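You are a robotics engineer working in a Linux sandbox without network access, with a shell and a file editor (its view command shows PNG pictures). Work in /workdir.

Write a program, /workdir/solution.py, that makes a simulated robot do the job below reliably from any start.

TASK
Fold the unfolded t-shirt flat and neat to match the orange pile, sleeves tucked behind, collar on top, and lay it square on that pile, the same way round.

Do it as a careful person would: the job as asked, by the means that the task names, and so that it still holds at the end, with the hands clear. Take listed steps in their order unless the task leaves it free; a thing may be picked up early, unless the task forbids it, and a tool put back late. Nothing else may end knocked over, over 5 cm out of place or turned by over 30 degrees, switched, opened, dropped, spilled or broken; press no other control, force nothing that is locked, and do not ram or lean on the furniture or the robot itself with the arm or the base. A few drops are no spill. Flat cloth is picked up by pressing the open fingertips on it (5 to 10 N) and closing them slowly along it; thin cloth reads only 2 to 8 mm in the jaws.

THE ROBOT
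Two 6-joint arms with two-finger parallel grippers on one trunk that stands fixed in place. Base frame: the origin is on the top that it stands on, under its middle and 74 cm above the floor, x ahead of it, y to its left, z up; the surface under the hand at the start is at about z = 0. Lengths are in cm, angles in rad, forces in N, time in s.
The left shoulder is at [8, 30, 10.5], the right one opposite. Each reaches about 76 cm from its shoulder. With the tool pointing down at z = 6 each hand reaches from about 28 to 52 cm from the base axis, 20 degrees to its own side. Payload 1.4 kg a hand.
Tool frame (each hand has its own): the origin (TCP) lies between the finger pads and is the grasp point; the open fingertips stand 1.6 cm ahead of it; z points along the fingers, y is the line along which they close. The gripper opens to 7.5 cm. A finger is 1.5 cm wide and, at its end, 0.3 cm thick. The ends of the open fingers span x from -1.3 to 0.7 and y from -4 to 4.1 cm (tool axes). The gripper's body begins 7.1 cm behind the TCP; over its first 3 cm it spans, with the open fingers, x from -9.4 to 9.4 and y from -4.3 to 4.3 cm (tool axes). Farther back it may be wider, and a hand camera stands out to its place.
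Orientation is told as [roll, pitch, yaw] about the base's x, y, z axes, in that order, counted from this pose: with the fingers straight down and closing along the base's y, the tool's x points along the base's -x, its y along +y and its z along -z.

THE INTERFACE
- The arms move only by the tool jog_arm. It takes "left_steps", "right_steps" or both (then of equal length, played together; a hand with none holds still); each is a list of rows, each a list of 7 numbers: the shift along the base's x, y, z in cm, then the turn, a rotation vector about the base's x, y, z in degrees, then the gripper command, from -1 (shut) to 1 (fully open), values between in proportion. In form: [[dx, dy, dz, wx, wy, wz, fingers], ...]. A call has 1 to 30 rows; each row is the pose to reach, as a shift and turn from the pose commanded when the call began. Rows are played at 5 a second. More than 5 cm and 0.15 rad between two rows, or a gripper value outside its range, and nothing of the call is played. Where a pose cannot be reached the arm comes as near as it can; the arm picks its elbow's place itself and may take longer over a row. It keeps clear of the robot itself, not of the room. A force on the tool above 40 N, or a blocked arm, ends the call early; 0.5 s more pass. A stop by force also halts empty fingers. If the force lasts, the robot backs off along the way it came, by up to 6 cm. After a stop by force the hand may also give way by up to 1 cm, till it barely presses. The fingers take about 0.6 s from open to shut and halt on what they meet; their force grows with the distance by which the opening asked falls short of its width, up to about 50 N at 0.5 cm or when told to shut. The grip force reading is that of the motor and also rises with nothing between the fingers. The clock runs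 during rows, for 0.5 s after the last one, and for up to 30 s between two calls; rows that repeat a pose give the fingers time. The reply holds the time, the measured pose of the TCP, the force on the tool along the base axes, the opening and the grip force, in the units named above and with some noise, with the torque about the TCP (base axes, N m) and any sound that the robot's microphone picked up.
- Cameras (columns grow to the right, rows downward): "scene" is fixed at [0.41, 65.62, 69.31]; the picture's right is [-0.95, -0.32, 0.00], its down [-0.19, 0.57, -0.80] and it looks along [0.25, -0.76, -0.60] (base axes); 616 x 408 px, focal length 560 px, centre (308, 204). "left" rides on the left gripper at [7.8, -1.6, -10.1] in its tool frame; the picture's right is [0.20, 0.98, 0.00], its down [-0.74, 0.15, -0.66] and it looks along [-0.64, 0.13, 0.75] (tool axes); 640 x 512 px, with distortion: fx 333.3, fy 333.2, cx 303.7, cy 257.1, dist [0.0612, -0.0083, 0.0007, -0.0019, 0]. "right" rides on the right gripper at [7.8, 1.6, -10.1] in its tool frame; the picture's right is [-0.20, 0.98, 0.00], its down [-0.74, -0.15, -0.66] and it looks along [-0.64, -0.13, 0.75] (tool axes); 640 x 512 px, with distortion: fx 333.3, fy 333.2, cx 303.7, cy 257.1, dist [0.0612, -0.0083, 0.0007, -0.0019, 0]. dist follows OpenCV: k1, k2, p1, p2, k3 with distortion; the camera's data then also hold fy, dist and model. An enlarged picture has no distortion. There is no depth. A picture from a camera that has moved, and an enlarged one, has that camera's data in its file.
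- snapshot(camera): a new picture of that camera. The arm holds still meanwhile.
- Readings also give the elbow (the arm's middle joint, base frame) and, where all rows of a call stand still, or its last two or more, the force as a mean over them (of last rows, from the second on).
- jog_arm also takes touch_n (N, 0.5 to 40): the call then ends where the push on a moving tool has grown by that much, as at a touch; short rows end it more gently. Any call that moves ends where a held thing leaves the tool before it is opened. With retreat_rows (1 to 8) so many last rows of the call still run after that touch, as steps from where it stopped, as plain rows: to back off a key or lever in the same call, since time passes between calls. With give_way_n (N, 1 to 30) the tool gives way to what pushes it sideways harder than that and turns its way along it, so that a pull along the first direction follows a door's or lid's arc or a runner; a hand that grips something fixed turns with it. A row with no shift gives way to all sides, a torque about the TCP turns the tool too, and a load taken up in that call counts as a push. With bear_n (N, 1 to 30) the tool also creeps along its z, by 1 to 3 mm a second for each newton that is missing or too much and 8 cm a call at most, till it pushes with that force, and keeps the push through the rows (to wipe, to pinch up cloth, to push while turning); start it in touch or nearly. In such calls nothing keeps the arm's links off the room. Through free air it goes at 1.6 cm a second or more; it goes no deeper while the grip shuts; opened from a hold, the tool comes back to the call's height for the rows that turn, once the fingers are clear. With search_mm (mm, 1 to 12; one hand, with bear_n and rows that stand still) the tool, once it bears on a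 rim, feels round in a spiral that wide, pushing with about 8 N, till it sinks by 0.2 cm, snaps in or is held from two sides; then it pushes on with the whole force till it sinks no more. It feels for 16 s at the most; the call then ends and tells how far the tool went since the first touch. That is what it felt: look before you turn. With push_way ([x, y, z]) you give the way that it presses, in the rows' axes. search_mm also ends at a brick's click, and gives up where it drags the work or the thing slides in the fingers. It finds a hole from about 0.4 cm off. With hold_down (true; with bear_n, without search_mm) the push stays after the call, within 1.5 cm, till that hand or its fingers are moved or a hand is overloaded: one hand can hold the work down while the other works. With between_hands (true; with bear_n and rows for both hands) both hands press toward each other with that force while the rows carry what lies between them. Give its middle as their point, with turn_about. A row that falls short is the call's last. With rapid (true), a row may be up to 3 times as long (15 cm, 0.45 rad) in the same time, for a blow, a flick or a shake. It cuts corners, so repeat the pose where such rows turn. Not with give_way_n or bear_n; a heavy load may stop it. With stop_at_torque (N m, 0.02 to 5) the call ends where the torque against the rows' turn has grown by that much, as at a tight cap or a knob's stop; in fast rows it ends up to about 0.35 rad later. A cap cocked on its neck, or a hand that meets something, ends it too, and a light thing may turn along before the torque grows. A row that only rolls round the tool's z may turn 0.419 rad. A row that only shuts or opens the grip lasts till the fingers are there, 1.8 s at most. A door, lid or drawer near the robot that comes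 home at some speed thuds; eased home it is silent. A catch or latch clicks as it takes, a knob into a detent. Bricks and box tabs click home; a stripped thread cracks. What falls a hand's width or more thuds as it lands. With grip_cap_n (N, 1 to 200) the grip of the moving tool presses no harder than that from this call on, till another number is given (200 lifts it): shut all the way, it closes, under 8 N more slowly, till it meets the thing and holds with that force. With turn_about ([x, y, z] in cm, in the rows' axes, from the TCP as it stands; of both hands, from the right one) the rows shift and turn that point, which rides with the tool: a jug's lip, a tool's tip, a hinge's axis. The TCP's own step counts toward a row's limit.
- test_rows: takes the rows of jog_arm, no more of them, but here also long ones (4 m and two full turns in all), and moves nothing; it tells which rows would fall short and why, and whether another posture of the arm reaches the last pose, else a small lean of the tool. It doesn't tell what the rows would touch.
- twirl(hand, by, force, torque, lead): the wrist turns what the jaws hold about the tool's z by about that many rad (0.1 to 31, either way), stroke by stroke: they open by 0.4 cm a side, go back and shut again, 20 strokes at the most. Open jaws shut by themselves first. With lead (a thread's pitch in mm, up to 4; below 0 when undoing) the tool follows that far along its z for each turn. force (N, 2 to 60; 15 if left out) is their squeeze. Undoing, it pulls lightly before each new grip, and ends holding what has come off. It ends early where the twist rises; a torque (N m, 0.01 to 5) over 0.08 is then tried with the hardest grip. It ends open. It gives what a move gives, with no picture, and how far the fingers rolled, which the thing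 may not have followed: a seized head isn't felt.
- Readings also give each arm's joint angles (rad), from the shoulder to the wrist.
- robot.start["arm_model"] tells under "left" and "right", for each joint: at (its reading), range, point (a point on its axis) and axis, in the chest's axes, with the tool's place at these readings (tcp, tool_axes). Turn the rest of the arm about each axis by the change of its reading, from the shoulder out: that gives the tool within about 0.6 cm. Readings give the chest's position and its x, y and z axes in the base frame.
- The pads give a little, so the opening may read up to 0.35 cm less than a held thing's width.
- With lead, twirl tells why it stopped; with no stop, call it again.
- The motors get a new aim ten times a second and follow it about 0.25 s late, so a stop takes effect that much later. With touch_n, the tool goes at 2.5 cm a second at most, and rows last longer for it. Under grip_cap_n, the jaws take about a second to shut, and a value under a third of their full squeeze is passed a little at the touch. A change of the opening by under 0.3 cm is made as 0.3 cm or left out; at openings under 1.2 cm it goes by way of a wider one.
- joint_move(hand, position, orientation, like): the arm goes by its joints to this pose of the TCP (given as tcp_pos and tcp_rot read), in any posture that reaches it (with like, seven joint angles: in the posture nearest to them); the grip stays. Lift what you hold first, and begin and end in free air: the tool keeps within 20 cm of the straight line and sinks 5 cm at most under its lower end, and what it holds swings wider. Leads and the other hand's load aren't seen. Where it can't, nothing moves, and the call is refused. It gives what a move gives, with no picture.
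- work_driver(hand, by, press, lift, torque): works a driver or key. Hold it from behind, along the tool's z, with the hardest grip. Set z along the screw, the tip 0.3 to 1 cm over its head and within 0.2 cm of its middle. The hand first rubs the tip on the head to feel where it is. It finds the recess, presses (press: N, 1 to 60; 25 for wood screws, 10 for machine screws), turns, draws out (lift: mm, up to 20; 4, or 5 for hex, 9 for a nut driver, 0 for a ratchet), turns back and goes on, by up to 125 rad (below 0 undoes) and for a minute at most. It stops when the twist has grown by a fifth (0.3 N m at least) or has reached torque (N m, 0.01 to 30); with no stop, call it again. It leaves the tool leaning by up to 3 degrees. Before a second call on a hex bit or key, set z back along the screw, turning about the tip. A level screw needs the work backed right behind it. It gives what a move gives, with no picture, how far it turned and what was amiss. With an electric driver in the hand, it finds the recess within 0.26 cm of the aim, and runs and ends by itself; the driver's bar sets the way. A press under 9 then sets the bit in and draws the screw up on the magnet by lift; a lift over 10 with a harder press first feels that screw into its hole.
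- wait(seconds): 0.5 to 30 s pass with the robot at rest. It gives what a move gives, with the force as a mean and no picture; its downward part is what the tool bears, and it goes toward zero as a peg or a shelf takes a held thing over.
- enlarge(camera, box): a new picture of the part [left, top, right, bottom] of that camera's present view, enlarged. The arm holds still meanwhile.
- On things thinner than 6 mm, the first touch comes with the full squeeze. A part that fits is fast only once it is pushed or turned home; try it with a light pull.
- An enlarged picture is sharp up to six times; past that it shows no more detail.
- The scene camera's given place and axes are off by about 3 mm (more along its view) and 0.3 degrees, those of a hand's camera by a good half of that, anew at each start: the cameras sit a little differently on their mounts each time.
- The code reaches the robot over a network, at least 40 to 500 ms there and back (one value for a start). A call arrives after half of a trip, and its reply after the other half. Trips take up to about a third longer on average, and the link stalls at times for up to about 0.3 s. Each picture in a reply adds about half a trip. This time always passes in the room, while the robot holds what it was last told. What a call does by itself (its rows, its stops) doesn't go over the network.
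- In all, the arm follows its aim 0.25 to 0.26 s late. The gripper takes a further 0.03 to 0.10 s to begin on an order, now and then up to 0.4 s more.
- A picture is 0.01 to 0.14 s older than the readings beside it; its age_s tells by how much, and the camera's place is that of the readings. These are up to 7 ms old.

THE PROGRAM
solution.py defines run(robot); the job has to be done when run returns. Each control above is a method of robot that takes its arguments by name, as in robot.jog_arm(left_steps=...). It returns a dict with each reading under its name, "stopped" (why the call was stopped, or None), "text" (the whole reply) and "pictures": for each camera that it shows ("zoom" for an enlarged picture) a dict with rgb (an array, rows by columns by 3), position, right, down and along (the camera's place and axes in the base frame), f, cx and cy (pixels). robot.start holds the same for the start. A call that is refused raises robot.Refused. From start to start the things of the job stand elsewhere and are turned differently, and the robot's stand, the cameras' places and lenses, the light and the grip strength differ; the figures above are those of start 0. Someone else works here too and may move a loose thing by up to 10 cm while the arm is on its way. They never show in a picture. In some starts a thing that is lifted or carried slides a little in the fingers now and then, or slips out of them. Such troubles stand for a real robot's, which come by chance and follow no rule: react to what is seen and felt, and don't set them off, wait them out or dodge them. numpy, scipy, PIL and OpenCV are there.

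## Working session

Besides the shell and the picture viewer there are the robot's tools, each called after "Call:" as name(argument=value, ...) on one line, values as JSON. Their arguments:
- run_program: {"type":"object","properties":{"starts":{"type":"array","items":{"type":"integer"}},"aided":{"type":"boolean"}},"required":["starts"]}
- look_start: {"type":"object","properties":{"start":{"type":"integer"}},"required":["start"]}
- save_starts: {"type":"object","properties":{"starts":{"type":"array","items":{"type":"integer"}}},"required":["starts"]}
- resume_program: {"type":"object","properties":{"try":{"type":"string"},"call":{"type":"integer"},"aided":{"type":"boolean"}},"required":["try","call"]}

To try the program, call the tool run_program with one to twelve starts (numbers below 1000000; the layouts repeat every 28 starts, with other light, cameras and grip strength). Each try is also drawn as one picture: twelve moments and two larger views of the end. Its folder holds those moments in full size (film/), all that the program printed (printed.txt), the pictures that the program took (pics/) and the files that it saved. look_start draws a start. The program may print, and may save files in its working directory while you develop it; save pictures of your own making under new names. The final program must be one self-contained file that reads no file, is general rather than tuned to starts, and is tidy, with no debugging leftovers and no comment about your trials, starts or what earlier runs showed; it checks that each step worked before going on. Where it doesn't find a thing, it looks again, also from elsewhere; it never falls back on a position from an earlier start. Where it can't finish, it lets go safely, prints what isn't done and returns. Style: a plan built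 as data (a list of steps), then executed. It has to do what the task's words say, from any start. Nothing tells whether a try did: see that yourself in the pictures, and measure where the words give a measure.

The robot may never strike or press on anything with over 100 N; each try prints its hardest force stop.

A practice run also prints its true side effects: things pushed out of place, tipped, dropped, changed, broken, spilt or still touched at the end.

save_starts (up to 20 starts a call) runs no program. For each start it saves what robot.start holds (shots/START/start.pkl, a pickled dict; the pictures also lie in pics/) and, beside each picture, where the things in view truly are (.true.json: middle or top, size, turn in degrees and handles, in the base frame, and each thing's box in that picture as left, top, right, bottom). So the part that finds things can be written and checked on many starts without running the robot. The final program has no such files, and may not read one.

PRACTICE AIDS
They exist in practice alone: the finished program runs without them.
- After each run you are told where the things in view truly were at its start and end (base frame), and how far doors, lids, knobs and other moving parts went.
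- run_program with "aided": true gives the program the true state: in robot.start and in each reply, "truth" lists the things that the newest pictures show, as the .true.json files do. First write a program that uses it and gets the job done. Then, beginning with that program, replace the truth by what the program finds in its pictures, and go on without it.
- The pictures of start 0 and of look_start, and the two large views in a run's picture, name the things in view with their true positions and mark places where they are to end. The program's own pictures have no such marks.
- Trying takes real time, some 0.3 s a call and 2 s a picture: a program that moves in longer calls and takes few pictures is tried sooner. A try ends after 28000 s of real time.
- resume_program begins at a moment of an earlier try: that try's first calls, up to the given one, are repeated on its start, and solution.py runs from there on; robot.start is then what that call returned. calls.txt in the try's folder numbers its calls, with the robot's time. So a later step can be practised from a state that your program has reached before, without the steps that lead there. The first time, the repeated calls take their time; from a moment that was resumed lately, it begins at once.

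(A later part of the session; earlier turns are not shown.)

```bash
cd /workdir; wc -l src/*.py; cat src/f_job.py
```

```text
  137 src/a_kin.py
  258 src/b_arms.py
  250 src/c_view.py
  185 src/d_table.py
   94 src/e_shirt.py
  298 src/f_job.py
   52 src/g_plan.py
   87 src/x_dev.py
 1361 total


# ------------------------------------------------------------------------------------------------ the job

WIDTH = 17.4                                # to which the sides are folded in; the last fold spreads them again
CUFF, SKIRT = 15.0, 33.0                    # how far below the collar the sleeves and the sides are taken to fold them in
NAPE = 7.0                                  # about how far from the middle the collar end is taken
BITE = 4.2                                  # the opening for that: enough to catch the folded-in shoulders too
PACK_HEIGHT = 2.5
PATIENCE = 2400.0                           # after that many seconds, a fold is no longer undone for small flaws


class Job:
    """The steps of the job. Each looks whether it has worked, and raises Trouble if not."""

    def __init__(self, robot):
        self.arms = Arms(robot)
        self.table = Table(self.arms)
        self.where = self.shirt = self.flat = self.pack = None
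        self.held_at, self.grasps = FOOT[LEFT][:2], 0

    def require(self, good, passable, trouble):
        if not (good or passable and self.arms.last["time"] > PATIENCE):
            raise Trouble(trouble)

    def look(self, z=0.6, near=None):
        try:
            found = self.table.find_shirt(self.where, z)
        except Trouble:
            found = self.table.find_shirt(Box((38, 20), 0, (60, 110)).cells(), z)
        self.shirt = Shirt(*found, near)
        self.where = grown(self.shirt.mask, 2.0)
        return self.shirt

    def survey(self):
        self.where = length(GRID - self.table.survey()) < 15

    def find_pile(self):
        self.table.find_pile()

    def take_out(self):
        """Takes the shirt from the tub, reaching a little deeper each time, unless it lies on the table already."""
        arms = self.arms
        cells = GRID[self.look(6.0).mask]
        if np.mean(sample(self.table.clearance, cells) > 3.5) > 0.2:
            return
        middle, z = cells.mean(0), max(5.0 - 1.2 * self.grasps, 2.5)
        self.grasps += 1
        with arms.heedless():
            arms.hover({LEFT: arms.grasp_plan(LEFT, at(middle, z), 90 + bearing(middle - FOOT[LEFT][:2]))[2]}, 6.5, 10.0)
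            arms.open([LEFT], 0)
            arms.shift([LEFT], UP * 12)
        if not arms.holds(LEFT):
            raise Trouble("the grasp caught nothing")
        self.trail(40.0)

    def trail(self, lift=20.0):
        """Lifts the shirt with the left hand and lays it out in a line, lowest point first."""
        arms = self.arms
        line = self.table.place([(s, t) for s in range(0, 56, 5) for t in (-9, 9)],
                                [([RIGHT], (0, 0), 56), ([LEFT], (0, 0), 56), ([LEFT], (52, 0), 56)], range(75, 106, 5))
        start, end = line.outside([(-3, 0), (53, 0)])
        up = [at(arms.tip(LEFT), lift), at(start, DIAGONAL + 3)]
        arms.carry([{LEFT: arms.swung(LEFT, p)} for p in up], 20.0, hold=3, stiff=LOOSE)
        self.held_at, self.where = end, Box(line.outside((27, 0)), line.heading, (62, 26)).cells()
        arms.carry([{LEFT: arms.swung(LEFT, at(end, 2.5))}], 18.0, stiff=LOOSE)
        arms.let_go([LEFT], gap=4.5)

    def ends(self):
        """The end of the trailed shirt that hung lowest, and the other one."""
        lowest = self.shirt.farthest(self.held_at)
        return lowest, self.shirt.farthest(lowest)

    def next_hold(self):
        """Where to take the shirt next. An open one comes to lie face down if taken by the side that is then left."""
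        shirt, edge = self.shirt, self.shirt.edge
        point = self.ends()[0]
        if shirt.is_open:
            side = [1, -1 if shirt.face_up else 1]
            hem, sleeve = (shirt.corner(HALF[i] * side) for i in (7, 4))
            shows = length(hem - shirt.frame.outside(HALF[7] * side)) < 9
            point = hem if shows and (shirt.face_up or area(shirt.mask) > 1170) else sleeve
        reach = length(edge - FOOT[LEFT][:2])
        edge = edge[(sample(self.table.clearance, edge) > 3.0) & (reach > 17) & (reach < 61)]
        if not len(edge):
            raise Trouble("no edge of the shirt lies clear on the table")
        return shirt.tip(edge[np.argmin(length(edge - point))])

    def draw_out(self):
        """Hangs the shirt from its lowest point until it lies stretched from a sleeve to a corner of the hem."""
        self.look()
        for enough in (47, 47, 45, 43, 43):
            self.arms.pinch({LEFT: self.next_hold()}, 4.0)
            self.trail()
            self.look()
            if length(np.subtract(*self.ends())) > enough:
                return
        raise Trouble("the shirt stays bunched")

    def lay(self, frame, width, drop):
        """Lifts the edge that both hands hold, stretches it, and lays the shirt out along the frame's heading."""
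        arms = self.arms
        (left, _), (right, _) = poses = [arms.pose(h) for h in HANDS]
        now, was = (left + right)[:2] / 2, bearing(left - right)
        turn = wrap(frame.heading + 90 - was, 180)

        def key(middle, z, done=1.0):
            across = unit(was + done * turn) * width / 2
            return {h: (at(middle + SIDE[h] * across, z), turned(R, UP, done * turn)) for h, (_, R) in zip(HANDS, poses)}

        start, stiff = frame.outside((drop, 0)), HINGED if width < 35 else LOOSE
        up = [key((2 * now + start) / 3, drop * 0.6, 0.5), key((now + 2 * start) / 3, drop + 6), key(start, drop + 2)]
        down = [key(start + t * (frame.middle - start), drop + 2 - (drop - 0.5) * t ** 1.2) for t in (0.25, 0.5, 0.75, 1)]
        arms.carry(up, 18.0, hold=3, stiff=stiff)
        arms.carry(down, 15.0, stiff=stiff)
        self.held_at = arms.tip(LEFT)[:2]
        arms.let_go(HANDS, gap=4.0)
        arms.park(RIGHT)

    def spread(self):
        """Lays the shirt down by its two ends, which opens its top part."""
        spots = {h: self.shirt.tip(p) for h, p in zip((RIGHT, LEFT), sorted(self.ends(), key=lambda p: p[1]))}
        frame = self.table.place([(0, -27), (0, 0), (0, 27), (15, -18), (15, 18), (29, -12), (29, 0), (29, 12)],
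                                 [([RIGHT], (1, 24), 56), ([LEFT], (1, 24), 60), ([LEFT], (1, -24), 56),
                                  ([LEFT], (28, -8), 56), ([RIGHT], (28, 8), 56)], range(165, 196, 5))
        self.arms.pinch(spots, 4.0)
        self.where = Box(frame.outside((13, 0)), frame.heading, (38, 58)).cells()
        self.lay(frame, length(spots[LEFT][0] - spots[RIGHT][0]), 30.0)
        if not self.look().is_open:
            raise Trouble("the shirt did not fall open")
        if self.shirt.face_up:
            raise Trouble("the shirt lies face up")

    def lay_flat(self):
        """Holds the shirt up by its shoulders and lays it face down, with the collar toward the robot."""
        held = SHOULDER[0] + INSET
        frame = self.table.place(np.concatenate([part[0].reshape(-1, 2)[::3] for part in (NECK, SLEEVES, SIDES, HEM)]),
                                 [([RIGHT], (3, -NAPE), 58), ([LEFT], (3, NAPE), 58), ([LEFT], SHOULDER, 58),
                                  ([RIGHT], (LENGTH, -SHOULDER[1]), 70), ([RIGHT], (30, -NAPE), 67),
                                  ([LEFT], (SKIRT, 15), 56), (HANDS, (SKIRT, -15), 56)], range(-35, 16, 5))
        for _ in range(2):
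            places = {h: SHOULDER * [1, SIDE[h]] for h in HANDS}
            self.arms.pinch({h: (*self.shirt.grip(p, 0, 1.4), (frame.outside(p), frame.heading))
                             for h, p in places.items()}, 3.2)
            self.where = grown(filled(frame.outside(PATTERN)), 2.0)
            self.lay(Box(frame.outside((held, 0)), frame.heading, (0, 0)), 2 * SHOULDER[1] - 0.5, LENGTH - held)
            shirt = self.look(near=frame)
            if shirt.face_up or not shirt.is_open:
                raise Trouble("the shirt does not lie open and face down")
            self.flat = shirt.frame
            body = filled(shirt.frame.outside(PATTERN)) & (shirt.frame.inside(GRID)[..., 0] > 19)
            missing, sleeve = area(body & ~grown(shirt.mask, 2.0)), np.abs(shirt.span(CUFF - 2)).min()
            if missing < 12 and sleeve > 17.3:
                return
        self.require(False, missing < 40, "the shirt does not lie flat")

    def flip(self, side, level, travel, ahead, rise, height):
        """Pinches a side's edge at a level of the shirt, turns it over like a page, and lets go of it farther in."""
        arms, frame = self.arms, self.shirt.frame
        held = edge = max(side * self.shirt.span(level))
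        while held > edge - 5 and sample(self.table.clearance, frame.outside([(level, side * (held - INSET))])) < 4.5:
            held -= 0.3
        start, end = frame.outside([(level, side * (held - INSET)), (level + ahead, side * (2 * edge - travel - held + INSET))])
        way = bearing(end - start)
        h = min(HANDS, key=lambda h: max(length(p - FOOT[h][:2]) for p in (start, end)) + 8 * (h == RIGHT))
        if h == RIGHT:
            arms.park(LEFT)
        arms.pinch({h: (start, way)}, 3.0)
        R, keys = arms.pose(h)[1], []
        for angle in np.linspace(0, np.pi, 7)[1:]:
            t = (1 - np.cos(angle)) / 2
            z = 0.5 + (height - 0.5) * t + rise * length(end - start) / 2 * np.sin(angle)
            keys.append({h: (at(start + t * (end - start), z), turned(R, at(unit(way + 90), 0), 40 * t))})
        arms.carry(keys, 10.0, hold=1)
        arms.open([h], 3.5)
        tip, R = arms.pose(h)
        arms.carry([{h: (tip + at(unit(way) * ahead, up), R)} for ahead, up in ((2, 2), (3, 8))])
        if h == RIGHT:
            arms.park(RIGHT)
        shirt = self.look(near=frame)
        shirt.frame = Box(shirt.frame.middle, self.flat.heading, (0, 0))
        return max(side * shirt.span(level))

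    def fold_hem(self, side):
        """Folds the lower part of one side onto the back. A flap of less than 6 cm would spring open again."""
        for _ in range(2):
            edge = max(side * self.shirt.span(SKIRT))
            if self.flip(side, SKIRT, 2 * np.clip(edge - WIDTH / 2, 6.3, 7.5), 0.0, 0.8, 1.8) < WIDTH / 2 + 3:
                return
        raise Trouble("the side does not stay folded in")

    def fold_sleeve(self, side, last):
        """Folds a sleeve onto the back, allowing for what is crumpled of it; the last one to the shirt's width."""
        far, edge = np.sort(side * self.shirt.span(CUFF))
        fold = WIDTH / 2 + last * np.clip(far + WIDTH / 2, -1, 1)
        travel = 2 * (edge - fold) + 0.5 + 0.8 * np.clip(22 - edge, 0, 4)
        if self.flip(side, CUFF, travel, -1.8, 0.6, 2.0 + 0.8 * last) > fold + 3:
            raise Trouble("the sleeve did not stay folded in")

    def check_strip(self):
        spans = np.array([self.shirt.span(level) for level in range(7, 38, 3)])
        widths, bend = spans[:, 1] - spans[:, 0], np.abs(spans.mean(1) - spans.mean()).max()
        self.require(widths.max() < WIDTH + 3 and widths[:6].mean() > WIDTH - 1.7 and bend < 2.0,
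                     widths.max() < WIDTH + 5, "the folded sides are not straight")

    def hem_ahead(self, strip):
        """How far along the strip its hem lies, as the hands see it while they hold the collar above it."""
        steps, ends, slants = np.arange(26, 48, CELL), [], []
        lines = strip.outside(np.stack(np.broadcast_arrays(steps, np.arange(-7, 7.5)[:, None]), -1))
        for p in map(self.table.snapshot, HANDS):
            orange, wood, clear = (sample(m, lines) > 0.5 for m in p.from_above(p.orange, p.wood, p.clear, z=0.8))
            for line, edge in zip(lines, (orange & clear)[:, :-8] & ~orange[:, 1:-7] & (wood & clear)[:, 8:]):
                if edge.any():
                    ends.append(steps[np.flatnonzero(edge)[-1]])
                    slants.append(length(line[np.flatnonzero(edge)[-1]] - p.eye[:2]) / p.eye[2])
        return float(np.median(np.array(ends)[np.argsort(slants)[:15]])) if len(ends) > 2 else None

    def fold_in_half(self):
        """Carries the collar end over to the hem with both hands. Lifting it draws the hem nearer."""
        arms, shirt = self.arms, self.shirt
        box = Box.around(shirt.mask, shirt.frame.heading)
        strip = shirt.frame = Box(box.outside((box.inside(shirt.frame.middle)[0], 0)), box.heading, (0, 0))
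        right, left = shirt.span(6.0)
        across = {h: (left + right) / 2 + SIDE[h] * max((left - right) / 2 - 2.2, 6.5) for h in HANDS}
        held = np.mean([shirt.span(t, 1)[0] for t in across.values()]) + BITE / 2
        arms.pinch({h: (strip.outside((held, across[h])), strip.heading) for h in HANDS}, BITE)
        was = {h: arms.pose(h)[1] for h in HANDS}

        def key(ahead, z):
            return {h: (at(strip.outside((ahead, across[h] + 0.3 * SIDE[h])), z), was[h]) for h in HANDS}

        arms.carry([key(held + s, z) for s, z in ((0, 3), (2, 12), (5, 20), (16, 17))], 10.0, 2, HINGED)
        end = (self.hem_ahead(strip) or shirt.span(0, 1)[1] - 5.5) - held + 2.0
        arms.carry([key(end - 10, 13), key(end - 2.5, 7), key(end, 2.5)], 8.0, hold=1, stiff=HINGED)
        arms.open(HANDS, 3.0)
        arms.carry([key(end + 4.5, 3), key(end + 4, 12)], 10.0, stiff=HINGED)
        arms.park(RIGHT)
        self.pack = Box(strip.outside((end + held - 7, 0)), strip.heading, (22, WIDTH))

    def check_pack(self):
        view, mask = self.table.find_stack(self.pack, PACK_HEIGHT, self.table.pile.cells(3.0))
        self.pack, self.where = Box.around(mask, self.pack.heading), grown(mask, 2.0)
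        flaws = self.table.flaws(self.pack, view, mask)
        self.require(not flaws, "print" not in flaws, "the folded shirt is wrong in its " + " and ".join(flaws))

    def stack(self):
        """Draws the folded shirt onto the pile by a corner of its fold, which leads the way."""
        arms, pack, pile = self.arms, self.pack, self.table.pile
        corner = (pack.size / 2 - 2.3) * [-1, 1]
        start, goal, turn = pack.outside(corner), pile.outside(corner), wrap(pile.heading - pack.heading)
        self.held_at = start
        arms.pinch({LEFT: (start, pack.heading + 50, (goal, pile.heading + 50))}, 4.5, 0.5)
        R, bend, keys = arms.pose(LEFT)[1], pile.outside(-1.6 * corner), []
        for t in np.linspace(0, 1, 12)[1:]:
            point = (1 - t) ** 3 * start + 3 * t * (1 - t) * bend + t ** 3 * goal
            off_pile = length(np.maximum(np.abs(pile.inside(point)) - pile.size / 2, 0))
            z = min(np.interp(off_pile, [1, 11], [10, 3]), 6 + 0.45 * length(goal - point))
            keys.append({LEFT: (at(point, z), turned(R, UP, turn * min(1, 2 * t)))})
        try:
            arms.carry(keys, 9.0, hold=1)
        finally:
            self.held_at = arms.tip(LEFT)[:2]
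        arms.spread_out([LEFT], 5.2)

    def square_up(self):
        """Looks how far the shirt overhangs the pile on each side, and draws it into the middle."""
        arms, pack, pile = self.arms, self.pack, self.table.pile
        for pulls_left in (2, 1, 0):
            view, mask = self.table.find_stack(pile, PILE_HEIGHT + 1.3)
            edge = pile.inside(outline(mask))
            back, front = np.maximum(np.percentile(edge, [6, 94], axis=0) * [[-1], [1]] - pile.size / 2, 0)
            bare = np.maximum(back + front - (pack.size - pile.size), 0)
            off = (front - back + np.clip(front - back, -bare, bare)) / 2
            if length(off) < 1.4 or length(off) > 8 or not pulls_left:
                break
            way = -off / length(off)
            spot = off + way * np.min((pack.size / 2 - 2.3) / np.maximum(np.abs(way), 1e-6))
            start, self.held_at = pile.outside([spot, spot - off])
            arms.pinch({LEFT: (start, pile.heading + bearing(way) + 90)}, 4.5, PILE_HEIGHT + 0.5)
            R = arms.pose(LEFT)[1]
            arms.carry([{LEFT: (at(p, PILE_HEIGHT + 2.5), R)} for p in (start, self.held_at)], 5.0, hold=1)
            arms.spread_out([LEFT], 5.2)
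        both = Box.around(mask, pile.heading)
        overhang = (np.abs(edge) - pile.size / 2).max()
        flaws = self.table.flaws(both, view, mask, 1.5) + ["place"] * int(length(off) > 2.2 or overhang > 3.2)
        self.require(not flaws, True, "the shirt on the pile is wrong in its " + " and ".join(flaws))
        print(f"The shirt, {pack.size[0]:.1f} by {pack.size[1]:.1f} cm, lies {length(off):.1f} cm from the middle of the pile "
              f"of {pile.size[0]:.1f} by {pile.size[1]:.1f} cm and overhangs it by {overhang:.1f} cm at most.")
        if flaws:
            print("Not done: the shirt on the pile is still wrong in its", " and ".join(flaws))

    def take_back(self):
        """Takes the shirt off the pile again, by the place where it was last held."""
        on_pile = (np.abs(self.table.pile.inside(self.held_at)) < self.table.pile.size / 2 + 4).all()
        if on_pile:
            self.arms.pinch({LEFT: (self.held_at, self.table.pile.heading + 50)}, 4.5, PILE_HEIGHT + 0.5)
            self.trail(45.0)
            self.table.find_pile()
```

```bash
cd /workdir; cat src/g_plan.py src/x_dev.py /tmp/e6.py; cat mk.sh
```

```text
# ------------------------------------------------------------------------------------------------ the plan

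Step = namedtuple("Step", "name action arguments back_to remedy", defaults=((), "draw it out", None))

PLAN = [
    Step("survey the table", Job.survey, back_to="survey the table"),
    Step("take the shirt out of the tub", Job.take_out, back_to="take the shirt out of the tub"),
    Step("draw it out", Job.draw_out, back_to="take the shirt out of the tub"),
    Step("spread it by its ends", Job.spread),
    Step("lay it flat, face down", Job.lay_flat),
    Step("fold the left side in", Job.fold_hem, (1,)),
    Step("fold the left sleeve in", Job.fold_sleeve, (1, False)),
    Step("fold the right side in", Job.fold_hem, (-1,)),
    Step("fold the right sleeve in", Job.fold_sleeve, (-1, True)),
    Step("check that the sides are straight", Job.check_strip),
    Step("fold it in half", Job.fold_in_half),
    Step("check that it is neat", Job.check_pack),
    Step("find the pile", Job.find_pile, back_to="check that it is neat"),
    Step("lay it on the pile", Job.stack, remedy=Job.take_back),
    Step("square it on the pile", Job.square_up, remedy=Job.take_back),
]
MOST_SETBACKS, LATEST = 25, 3600.0


def attempt(job, name, action, *arguments):
    """Does one action. If it fails, tells why and lets go of what the hands hold."""
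    try:
        action(job, *arguments)
        return True
    except (Trouble, job.arms.robot.Refused) as trouble:
        print(f"{job.arms.last['time']:.0f} s, {name}: {trouble}")
        job.arms.release()
        return False


def run(robot):
    job, names = Job(robot), [step.name for step in PLAN]
    index = setbacks = 0
    while index < len(PLAN):
        step = PLAN[index]
        if attempt(job, step.name, step.action, *step.arguments):
            index += 1
            continue
        setbacks += 1
        if setbacks > MOST_SETBACKS or job.arms.last["time"] > LATEST:
            print("Not done:", "; ".join(names[index:]))
            return
        if step.remedy:
            attempt(job, "take it back", step.remedy)
        index = names.index(step.back_to)

import time, pickle, traceback
def log(*a):
    with open('log.txt','a') as f: print(*a,file=f)
_jog=Arms.jog
def jog(self,rows,**o):
    t=time.time();t0=self.last['time'];aim={h:np.array(self.last[h+'_tcp_pos'])+r[-1][:3] for h,r in rows.items()}
    _jog(self,rows,**o)
    for h in rows: log(f"t={self.last['time']} real {time.time()-t:.0f}/{self.last['time']-t0:.1f}",h[0],'tip',self.tip(h).round(1),'err',(self.last[h+'_tcp_pos']-aim[h]).round(1),'q',self.joints(h).round(2),'F',self.last[h+'_force'],'gap',self.last[h+'_finger_gap'],self.last[h+'_grip_force'])
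    extra=[l for l in self.last['text'].split('\n') if not l.startswith(('left_','right_','time','chest','left joints','right joints','hardest','stops so'))]
    if extra: log('   >>',extra)
Arms.jog=jog
L_,R_=HANDS
A=lambda *v:np.array(v,float)
TRUTH={};NV=[0]
_snap=Table.snapshot
def snapshot(self,h):
    rb=self.arms.robot
    class W:
        def snapshot(s,camera):
            r=rb.snapshot(camera=camera)
            for t in r.get('truth',[]): TRUTH[t['name']]=t
            return r
    self.arms.robot=W()
    try: p=_snap(self,h)
    finally: self.arms.robot=rb
    if self.grain: log('   align',(p.arm.pose(p.q,p.error)[0]-p.arm.pose(p.q)[0]).round(1),'eye',p.eye.round(0))
    return p
Table.snapshot=snapshot
def keep(tag,view,mask,frame=None,box=None):
    NV[0]+=1;t=TRUTH.get('orange t-shirt',{})
    log('   KEEP',NV[0],tag,{k:t.get(k) for k in ('own_corners','neck','lies_open','top_z')})
    pickle.dump(dict(tag=tag,rgb=cv2.imencode('.png',np.uint8(view.rgb.clip(0,255)))[1],mask=np.packbits(mask),print=np.packbits(view.print),truth=dict(TRUTH),lines=([(frame.outside(PATTERN),(0,255,255))] if frame else [])+([(box.corners()[[0,1,2,3,0]],(0,255,255))] if box else [])),open(f'view{NV[0]:02d}.pkl','wb'))
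def save_state(j):
    T=j.table;pickle.dump(dict(err={h:j.arms.arm[h].error for h in HANDS},grain=(T.grain.total.astype(np.float16),T.grain.count.astype(np.uint8)),clear=T.clearance.astype(np.float16),walls=j.arms.walls,pile=(T.pile.middle,T.pile.heading,T.pile.size)),open('state.pkl','wb'))
def resumed(robot,state):
    import base64,zlib
    if isinstance(state,dict): state=state[min(state,key=lambda t:abs(t-robot.start.get('time',0)))]
    d=pickle.loads(zlib.decompress(base64.b85decode(state)))
    j=Job(robot);a=j.arms;T=j.table;a.last=robot.wait(seconds=0.5)
    a.gap={h:(0 if a.last[h+'_finger_gap']<1.2 else a.last[h+'_finger_gap']) for h in HANDS}
    for h in HANDS: a.arm[h].error=np.array(d['err'][h])
    G=T.grain=Grain([]);G.count=np.frombuffer(d['known'],np.uint8).reshape(MAP_SHAPE).astype(np.float32);G.total=np.frombuffer(d['mean'],np.int8).reshape(MAP_SHAPE).astype(np.float32)/200;G.mean,G.known=G.total.copy(),G.count.copy()
    free=np.frombuffer(d['free'],np.uint8).reshape(MAP_SHAPE)>0;T.clearance=depth(free)-depth(~free);a.room=lambda xy:np.maximum(sample(T.clearance,xy),0);a.walls=d['walls'];T.pile=Box(*d['pile'])
    return j
def zoom(a,box=(290,0,470,170)): a.robot.enlarge(camera='scene',box=list(box))
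_cal=calibrate
def calibrate(arms,scenes,pictures):
    out=[]
    for p in scenes+pictures:
        d=dict(p.data);d['png']=cv2.imencode('.png',d.pop('rgb'))[1];k=p.arm.h if p.arm else 'scene';out.append(dict(kind=k,pic=d,q={k:p.q}))
    pickle.dump(out,open('survey.pkl','wb'))
    return _cal(arms,scenes,pictures)
STEP=['']
_look=Job.look
def look(self,z=0.6,near=None):
    s=_look(self,z,near);keep(STEP[0],s.view,s.mask,s.frame)
    log('   fit',s.frame.middle.round(1),round(s.frame.heading),*[np.round(x,2) for x in (s.neck,s.shoulders,s.sleeves,s.sides,s.hem)],'up',s.face_up,'open',s.is_open,round(area(s.mask)))
    if STEP[0] in('fold_sleeve','fold_hem','lay_flat') and s.is_open|(STEP[0]!='lay_flat'): 
        try: log('   spans',np.array([s.span(l) for l in (6,12.5,14.5,20,26,32,38.5)]).T.round(1).tolist())
        except Trouble: pass
    return s
Job.look=look
_hem=Job.hem_ahead
def hem_ahead(self,strip):
    r=_hem(self,strip);log('   hem',r);return r
Job.hem_ahead=hem_ahead
_fs=Table.find_stack
def find_stack(self,guess,height,apart_from=None):
    v,m=_fs(self,guess,height,apart_from);b=Box.around(m,guess.heading);pr=v.print&m
    if STEP[0]!='find_pile': keep(STEP[0],v,m,box=self.pile if STEP[0]=='square_up' else b)
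    log('   stack',b.middle.round(1),round(b.heading),b.size.round(1),'fill',round(area(m&b.cells())/b.size.prod(),2),'print',round(area(pr)),pr.any() and b.inside(GRID[pr].mean(0)).round(1),'rel',self.pile.inside(b.middle).round(1));return v,m
Table.find_stack=find_stack
_att=attempt
def attempt(job,name,action,*a):
    STEP[0]=action.__name__;log('STEP',STEP[0],a,job.arms.last['time'])
    def act(job,*a):
        try: action(job,*a)
        except Exception as e: log('TROUBLE',STEP[0],repr(e),'line',[f.name for f in traceback.extract_tb(e.__traceback__)][2:]);raise
    r=_att(job,name,act,*a)
    if r and STEP[0]=='survey': save_state(job)
    return r
def steps(j,first,last=None):
    N=[s.action.__name__ for s in PLAN]
    for s in PLAN[N.index(first):(len(N)-N[::-1].index(last) if last else None)]:
        if not attempt(j,s.name,s.action,*s.arguments): return False
    return True
LATEST=900
_run=run
_req=Job.require
def require(self,good,passable,trouble):
    if STEP[0]=='lay_flat' or not passable: return _req(self,good,passable,trouble)
    if not good: log('   WOULD REJECT',trouble);print('would reject',trouble)
Job.require=require
def run(robot):
    global SKIRT
    SKIRT=(31.0,34.5)[int(robot.start['pictures']['scene']['rgb'].sum())%2];log('SKIRT',SKIRT)
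    _run(robot)
#!/bin/bash
# usage: mk.sh < experiment.py
cd /workdir; cat src/[a-w]_*.py src/x_dev.py - > solution.py
```

```bash
cd /workdir; cat src/a_kin.py src/b_arms.py
```

```text
"""Folds the crumpled t-shirt and lays it on the orange pile."""
from collections import namedtuple
from contextlib import contextmanager, suppress
from functools import cached_property

import cv2
import numpy as np
from scipy.ndimage import binary_fill_holes, map_coordinates
from scipy.optimize import least_squares
from scipy.spatial import cKDTree
from scipy.spatial.transform import Rotation as Rot


class Trouble(Exception):
    """A step did not work."""


def unit(deg):
    return np.array([np.cos(np.radians(deg)), np.sin(np.radians(deg))])


def bearing(v):
    return float(np.degrees(np.arctan2(v[1], v[0])))


def wrap(deg, period=360.0):
    return (deg + period / 2) % period - period / 2


def length(v):
    return np.linalg.norm(v, axis=-1)


def at(xy, z):
    return np.array([xy[0], xy[1], z], float)


def spun(points, deg):
    c, s = unit(deg)
    return np.asarray(points, float) @ np.array([[c, s], [-s, c]])


def axes(close, point=(0.0, 0.0, -1.0)):
    """Tool axes with the fingers along `point`, closing as nearly as may be along the bearing `close`."""
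    z = np.asarray(point, float) / length(point)
    y = at(unit(close), 0)
    y = y - z * (y @ z)
    y /= length(y)
    return np.c_[np.cross(y, z), y, z]


def turned(R, about, deg):
    return Rot.from_rotvec(np.asarray(about, float) * deg, degrees=True).as_matrix() @ R


# ------------------------------------------------------------------------------------------------ the arms

LEFT, RIGHT = "left", "right"
HANDS = (LEFT, RIGHT)
OTHER = {LEFT: RIGHT, RIGHT: LEFT}
SIDE = {LEFT: 1.0, RIGHT: -1.0}
FOOT = {h: np.array([6.0, 30.0 * SIDE[h], 10.5]) for h in HANDS}
UP = np.array([0.0, 0.0, 1.0])
DOWN = np.diag([-1.0, 1.0, -1.0])
LINKS, CRANK = np.array([26.4, 25.22, 7.4]), 0.24
TIP = np.array([4.4, 0.0, 18.23])           # the finger tips from the wrist, in tool axes
TIP_AHEAD = 1.6                             # the finger tips from the TCP
ERRORS = 12                                 # how many errors of an arm are calibrated
Q_LO = np.array([-2.55, -1.53, 0.04, -1.53, -1.53, -2.05])
Q_HI = np.array([2.55, 2.05, 3.05, 1.53, 1.53, 2.05])
# Balls (x, y, z, radius) that fill the left hand, from the finger tips in tool axes; the right one is its mirror image.
HAND_BALLS = np.array([[-4.4, 0, -18.2, 3.6], [-4.4, 0, -13.5, 3.4], [-7.5, 3, -9.5, 2.6], [-7.5, -3, -9.5, 2.6],
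                       [-2, 3, -9.2, 2.6], [-2, -3, -9.2, 2.6], [4, -0.8, -12.2, 1.6], [8.5, -1.7, -12.3, 2.1],
                       [-1.2, 1.7, -6.0, 1.9], [-1.2, -1.7, -6.0, 1.9]])
RADII = np.r_[4.5, 4.0, 4.0, 5.0, 5.0, 4.0, 4.0, 4.0, 3.9, HAND_BALLS[:, 3]]


def wrist_axes(W):
    """Tool axes in the arm's own plane for rows of (pitch, roll, spin)."""
    return Rot.from_euler("YXZ", W).as_matrix() @ DOWN


class Arm:
    """One arm's kinematics. `error` holds by how much its six joints are misread, and shifts of its hand and foot."""

    def __init__(self, h):
        self.h, self.foot, self.error = h, FOOT[h], np.zeros(ERRORS)

    def chain(self, Q):
        """Shoulder, elbow and both wrist joints; the slopes of the links; the turn of the arm's plane."""
        slope = np.c_[Q[:, 1], Q[:, 1] + Q[:, 2] - CRANK, Q[:, 1:4].sum(1)]
        plane = Rot.from_euler("z", Q[:, :1]).as_matrix()
        out = plane[:, None, :, 0]
        limbs = (np.sin(slope)[..., None] * out + np.cos(slope)[..., None] * UP) * LINKS[:, None]
        return self.foot + np.cumsum(np.concatenate([2 * out, limbs], 1), 1), slope, plane

    def pose(self, Q, error=None):
        """The true finger tips and tool axes for joint readings, or for rows of readings or of errors."""
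        error = self.error if error is None else error
        true = Q + error[..., :6]
        rows = np.atleast_2d(true)
        joints, slope, plane = self.chain(rows)
        R = plane @ wrist_axes(np.c_[slope[:, 2] - np.pi, rows[:, 4:]])
        tip = joints[:, 3] + R @ TIP + (plane @ error[..., 6:9, None])[..., 0] + error[..., 9:]
        return (tip, R) if true.ndim == 2 else (tip[0], R[0])

    def read_pose(self, Q):
        return self.pose(Q, np.zeros(ERRORS))

    def balls(self, Q):
        """The middles of balls that fill the arm and its hand, for rows of joint readings."""
        Q = np.atleast_2d(Q)
        joints, slope, plane = self.chain(Q + self.error[:6])
        shoulder, elbow, fore, wrist = joints.transpose(1, 0, 2)
        toward = lambda angle: np.sin(angle)[:, None] * plane[:, :, 0] + np.cos(angle)[:, None] * UP
        crank = elbow + 6.0 * toward(slope[:, 1] - 1.33)
        arm = [shoulder, (2 * shoulder + elbow) / 3, (shoulder + 2 * elbow) / 3, elbow, (2 * crank + elbow) / 3,
               (2 * crank + fore) / 3, (crank + 2 * fore) / 3, fore, wrist + 6.0 * toward(slope[:, 2] - np.pi / 2)]
        tip, R = self.pose(Q)
        hand = tip[:, None] + (HAND_BALLS[:, :3] * [1, SIDE[self.h], 1]) @ R.transpose(0, 2, 1)
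        return np.concatenate([np.stack(arm, 1), hand], 1)

    def joints_for(self, tip, W):
        """Joint readings that put the finger tips at `tip` for rows of wrist angles, and by how much they fall short."""
        offset = wrist_axes(W) @ TIP + self.error[6:9]
        d = tip - self.foot - self.error[9:]
        far = np.hypot(d[0], d[1])
        aside = np.arcsin(np.clip(offset[:, 1] / far, -1, 1))
        last = W[:, 0] + np.pi
        r = far * np.cos(aside) - offset[:, 0] - 2.0 - LINKS[2] * np.sin(last)
        z = d[2] - offset[:, 2] - LINKS[2] * np.cos(last)
        c = np.clip((r * r + z * z - LINKS[0] ** 2 - LINKS[1] ** 2) / (2 * LINKS[0] * LINKS[1]), -1, 1)
        bend = np.arccos(c)
        lift = np.arctan2(r, z) - np.arctan2(LINKS[1] * np.sin(bend), LINKS[0] + LINKS[1] * c)
        Q = np.c_[np.arctan2(d[1], d[0]) - aside, lift, bend + CRANK, last - lift - bend - CRANK, W[:, 1:]]
        short = np.maximum(0, np.hypot(r, z) + 0.6 - LINKS[0] - LINKS[1]) + np.maximum(0, np.abs(offset[:, 1]) + 1 - far)
        return Q - self.error[:6], short


# How much it matters that a hand keeps its x, y and z axes: one from which cloth hangs may spin, or hinge along an edge.
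FIRM, LOOSE, HINGED = (0.0, 1.0, 1.0), (0.0, 0.05, 1.0), (2.0, 0.0, 0.3)


class Arms:
    """Plans and plays the moves of both arms, clear of each other and of the room."""

    def __init__(self, robot):
        self.robot, self.last = robot, robot.start
        self.arm = {h: Arm(h) for h in HANDS}
        self.gap = {h: 7.5 for h in HANDS}
        self.walls = (70.0, -44.0)           # largest x, smallest y
        self.room = None                     # distance to the nearest thing that stands on the table, at given points
        self.rng = np.random.default_rng(0)

    def joints(self, h):
        j = self.last[h + "_joint angles"]
        return np.array([-SIDE[h] * j[0], j[1], j[3], j[4], SIDE[h] * (j[5] - np.pi / 2), SIDE[h] * j[6]])

    def pose(self, h):
        return self.arm[h].pose(self.joints(h))

    def tip(self, h):
        return self.pose(h)[0]

    def balls(self, h, q=None):
        return self.arm[h].balls(self.joints(h) if q is None else q)[0]

    def holds(self, h):
        return self.gap[h] == 0 and self.last[h + "_finger_gap"] > 0.1

    def crowding(self, balls, others):
        """By how many cm, summed, each row of balls comes too near the room or the other arm."""
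        x, y, z = balls[:, 1:].transpose(2, 0, 1)
        r = RADII[1:]
        short = np.maximum(0, r + 1.2 - z) + np.maximum(0, x + r + 1 - self.walls[0])
        short += np.maximum(0, self.walls[1] + r + 1 - y) + np.maximum(0, r + 7 - np.hypot(np.maximum(x, 0), y))
        if self.room:
            short += np.maximum(0, r + 0.8 - np.hypot(self.room(balls[:, 1:, :2]), np.maximum(0, z - TUB_HEIGHT)))
        own = length(balls[:, 9:, None] - balls[:, None, :3]) - RADII[9:, None] - RADII[:3]
        apart = length(balls[:, :, None] - others) - RADII[:, None] - RADII
        return short.sum(1) + np.maximum(0, 1.0 - own.min((1, 2))) + 2 * np.maximum(0, 3.0 - apart.min((1, 2)))

    def solve(self, h, tip, want, others=None, near=None, level=False, stiff=FIRM):
        """Joint angles that bring the finger tips to `tip` with axes like `want`; also their cost and their fault."""
        arm, others = self.arm[h], self.balls(OTHER[h]) if others is None else others
        if near is None:
            best = Rot.from_matrix(turned(want, UP, -bearing(tip - arm.foot)) @ DOWN).as_euler("YXZ")
        else:
            true = near + arm.error[:6]
            best = np.r_[true[1:4].sum() - np.pi, true[4:]]
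        for spread in (0.6, 0.4, 0.2, 0.1, 0.04, 0.015) if near is None else (0.2, 0.1, 0.04, 0.015):
            W = best + np.r_[np.zeros((1, 3)), self.rng.standard_normal((140, 3)) * spread]
            W[:, 1:] = np.clip(W[:, 1:] - arm.error[4:6], Q_LO[4:] + 0.04, Q_HI[4:] - 0.04) + arm.error[4:6]
            Q, fault = arm.joints_for(tip, W)
            fault += 20 * np.maximum(0, np.maximum(Q_LO + 0.04 - Q, Q - Q_HI + 0.04)).sum(1)
            fault += self.crowding(arm.balls(Q), others)
            R = arm.pose(Q)[1]
            cost = fault + (1 - (R * want).sum(1)) @ stiff
            if level:
                cost += 60 * R[:, 2, 1] ** 2
            if near is not None:
                cost += 0.1 * ((Q - near) ** 2).sum(1)
            i = int(np.argmin(cost))
            best = W[i]
        return np.clip(Q[i], Q_LO + 0.02, Q_HI - 0.02), cost[i], fault[i]

    def jog(self, rows, **options):
        steps = {h + "_steps": np.array(r, float).tolist() for h, r in rows.items()}
        self.last = self.robot.jog_arm(**steps, **options)

    def rows(self, h, Q):
        """Rows for jog_arm from where the hand is through the joint angles Q, each within the allowed step."""
        tip0, R0 = self.arm[h].read_pose(self.joints(h))
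        shift, turn, rows = np.zeros(3), Rot.identity(), []
        for tip, R in zip(*self.arm[h].read_pose(Q)):
            step = tip - tip0 - TIP_AHEAD * (R[:, 2] - R0[:, 2]) - shift
            shift = shift + step * min(1, 4.9 / max(length(step), 1e-9))
            step = (Rot.from_matrix(R @ R0.T) * turn.inv()).as_rotvec()
            turn = Rot.from_rotvec(step * min(1, 0.148 / max(length(step), 1e-9))) * turn
            rows.append([*shift, *turn.as_rotvec(degrees=True), self.gap[h] / 3.75 - 1])
        return rows

    def play(self, paths, speed, hold=0, **options):
        """Moves through rows of joint angles, cut into even steps, at `speed` cm/s at most. False if it was stopped."""
        ways = {h: np.vstack([self.joints(h), Q]) for h, Q in paths.items()}
        n = len(next(iter(ways.values())))
        along = lambda Q, t: np.stack([np.interp(t, np.arange(n), q) for q in Q.T], 1)
        fine = np.linspace(0, n - 1, 12 * (n - 1) + 1)
        need = np.full(len(fine) - 1, 1e-6)
        for h, Q in ways.items():
            tip, R = self.arm[h].pose(along(Q, fine))
            turn = Rot.from_matrix(R[1:] @ R[:-1].transpose(0, 2, 1)).magnitude()
            need = np.maximum(need, np.maximum(length(np.diff(tip, axis=0)) * 5 / speed, turn / 0.135))
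        clock = np.r_[0, np.cumsum(need)]
        times = np.interp(np.linspace(0, clock[-1], int(np.ceil(clock[-1])) + 1)[1:], clock, fine)
        times = np.r_[times, times[-1:].repeat(hold)]
        for part in np.array_split(times, int(np.ceil(len(times) / 30))):
            self.jog({h: self.rows(h, along(Q, part)) for h, Q in ways.items()}, **options)
            if self.last["stopped"]:
                return False
        return True

    def route(self, keys, start=None, stiff=FIRM):
        """Joint angles along straight lines through keys {hand: (tip, axes)}, and the worst fault on the way."""
        q = {h: self.joints(h) for h in HANDS} | (start or {})
        was = {h: self.arm[h].pose(q[h]) for h in keys[0]}
        paths, worst = {h: [] for h in was}, 0.0
        for key in keys:
            spin = {h: Rot.from_matrix(key[h][1] @ was[h][1].T).as_rotvec() for h in was}
            n = int(max(max(length(key[h][0] - was[h][0]) / 6, length(spin[h]) / 0.4) for h in was)) + 1
            for t in np.arange(1, n + 1) / n:
                for h, (tip, R) in was.items():
                    want = Rot.from_rotvec(spin[h] * t).as_matrix() @ R
                    q[h], _, fault = self.solve(h, tip + t * (key[h][0] - tip), want,
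                                                self.balls(OTHER[h], q[OTHER[h]]), q[h], stiff=stiff)
                    paths[h].append(q[h])
                worst = max(worst, fault)
            was = key
        return paths, worst

    def carry(self, keys, speed=15.0, hold=0, stiff=FIRM, **options):
        paths, worst = self.route(keys, stiff=stiff)
        if worst > 4.0:
            raise Trouble("a move would not keep clear")
        if not self.play(paths, speed, hold, **options):
            raise Trouble("a move was stopped: " + str(self.last["stopped"]))

    def reach(self, h, goal, speed=24.0, hold=0):
        """Goes by the joints through free air, by way of one more posture where the direct way is not clear."""
        arm, start, others = self.arm[h], self.joints(h), self.balls(OTHER[h])
        ends = arm.pose(np.array([start, goal]))[0]
        t = np.linspace(0, 1, 9)[1:, None]
        vias = np.r_[np.zeros((1, 6)), self.rng.standard_normal((150, 6)) * [0.4, 0.4, 0.4, 0.4, 0.2, 0.1]]
        vias = np.clip((start + goal) / 2 + vias, Q_LO + 0.04, Q_HI - 0.04)
        costs = []
        for via in vias:
            Q = np.r_[start + t * (via - start), via + t * (goal - via)]
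            tips = arm.pose(Q)[0]
            floor = np.minimum((ends[:, 2] - 1 + 0.7 * length(tips[:, None, :2] - ends[:, :2])).min(1), TRAVEL_HEIGHT)
            fault = (self.crowding(arm.balls(Q), others) + np.maximum(0, floor - tips[:, 2])).sum()
            costs.append(fault + 3 * (length(via - start) + length(goal - via)))
            if fault == 0 and len(costs) == 1:
                break
        if not self.play({h: [vias[int(np.argmin(costs))], goal]}, speed, hold):
            raise Trouble("the arm was stopped on its way")

    def go(self, h, tip, close, point=(0.0, 0.0, -1.0), hold=0):
        options = [self.solve(h, np.asarray(tip, float), axes(c, point)) for c in (close, close + 180)]
        self.reach(h, min(options, key=lambda o: o[1])[0], hold=hold)

    def park(self, h):
        self.go(h, (32, 36 * SIDE[h], 22), 90)

    def open(self, hands, gap=3.0):
        self.gap.update({h: gap for h in hands})
        self.jog({h: [[0, 0, 0, 0, 0, 0, gap / 3.75 - 1]] for h in hands})

    def shift(self, hands, by, speed=15.0):
        self.carry([{h: (self.tip(h) + by, self.pose(h)[1]) for h in hands}], speed)

    def let_go(self, hands, up=9.0, gap=3.0):
        self.open(hands, gap)
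        self.shift(hands, UP * up, 20.0)

    def release(self):
        """Sets down what the hands hold, opens them, and takes them up and apart, as far as that can be done."""
        holding = [h for h in HANDS if self.holds(h)]
        with self.heedless():
            with suppress(Trouble, self.robot.Refused):
                if holding:
                    self.shift(holding, UP * min(0, TUB_HEIGHT + 2 - min(self.tip(h)[2] for h in holding)))
            for h in HANDS:
                with suppress(Trouble, self.robot.Refused):
                    self.open([h], 4.0)
                    if self.tip(h)[2] < TRAVEL_HEIGHT:
                        self.shift([h], UP * 9)
        with suppress(Trouble, self.robot.Refused):
            self.park(RIGHT)

    @contextmanager
    def heedless(self):
        """Lets the hands come as near to the things on the table as they are told."""
        room, self.room = self.room, None
        try:
            yield
        finally:
            self.room = room

    def grasp_plan(self, h, tip, close, later=None, others=None):
        """Cost, fault and posture of the best pinch that closes along `close` and can go on to a (place, bearing)."""
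        options, spin = [], 0.0
        if later:
            spin = wrap(later[1] - close) - bearing(later[0] - FOOT[h][:2]) + bearing(tip - FOOT[h])
        for c in (close, close + 180):
            q, cost, fault = self.solve(h, tip, axes(c), others, level=True)
            options.append((cost + max(0, abs(q[5] + np.radians(spin)) - 1.7), fault, q))
        return min(options, key=lambda o: o[0])

    def pair_plan(self, spots):
        """Postures in which both hands pinch their (place, closing bearing) at once."""
        q, fault, others = {}, 0.0, np.full((len(RADII), 3), 500.0)
        for h in (RIGHT, LEFT, RIGHT, LEFT):
            was = fault
            _, fault, q[h] = self.grasp_plan(h, at(spots[h][0], 1.2), *spots[h][1:], others=others)
            others = self.balls(h, q[h])
        return q, max(was, fault)

    def hover(self, postures, gap, height=7.0):
        """Brings open hands down from above to these postures."""
        for h, q in postures.items():
            tip, R = self.arm[h].pose(q)
            self.gap[h] = gap
            self.reach(h, self.solve(h, tip + UP * height, R, near=q)[0])
        self.play({h: [q] for h, q in postures.items()}, 12.0, hold=1)

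    def pinch(self, spots, gap=3.5, z=0.0):
        """Pinches cloth at spots {hand: (place, closing bearing)}, pressing on it as the fingers shut."""
        if len(spots) == 2:
            postures, fault = self.pair_plan(spots)
        else:
            (h, spot), = spots.items()
            _, fault, q = self.grasp_plan(h, at(spot[0], z + 1.2), *spot[1:])
            postures = {h: q}
        if fault > 1.5:
            raise Trouble("the place to pinch is out of reach")
        for wider in (0.0, 0.8, 1.6):
            empty = {h: postures[h] for h in HANDS if h in postures and not self.holds(h)}
            self.hover(empty, gap + wider, 3.0 if wider else 7.0)
            self.press_and_shut(list(empty))
            if all(self.holds(h) for h in postures):
                return
            self.open([h for h in postures if not self.holds(h)], gap + wider)
        raise Trouble("the pinch caught nothing")

    def press_and_shut(self, hands, force=7.0):
        steps = [1.0] * 5 + [0.75, 0.5, 0.0]
        rows = {h: [[0, 0, 0, 0, 0, 0, self.gap[h] * s / 3.75 - 1] for s in steps] for h in hands}
        self.jog(rows, bear_n=force, push_way=[0, 0, -1])
        self.gap.update({h: 0 for h in hands})

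    def spread_out(self, hands, gap, force=3.0):
        """Undoes a pinch: presses the cloth down, opens the fingers along it, and lifts them."""
        self.jog({h: [[0, 0, 0, 0, 0, 0, g / 3.75 - 1] for g in [0] * 6 + [gap]] for h in hands},
                 bear_n=force, push_way=[0, 0, -1])
        self.gap.update({h: gap for h in hands})
        self.shift(hands, UP * 9, 12.0)

    def swung(self, h, tip):
        """The finger tips at `tip`, with the axes that the hand has there if its wrist stays as it is."""
        was, R = self.pose(h)
        return tip, turned(R, UP, bearing(tip - FOOT[h]) - bearing(was - FOOT[h]))


TUB_HEIGHT = 7.0
TRAVEL_HEIGHT = 12.0
```

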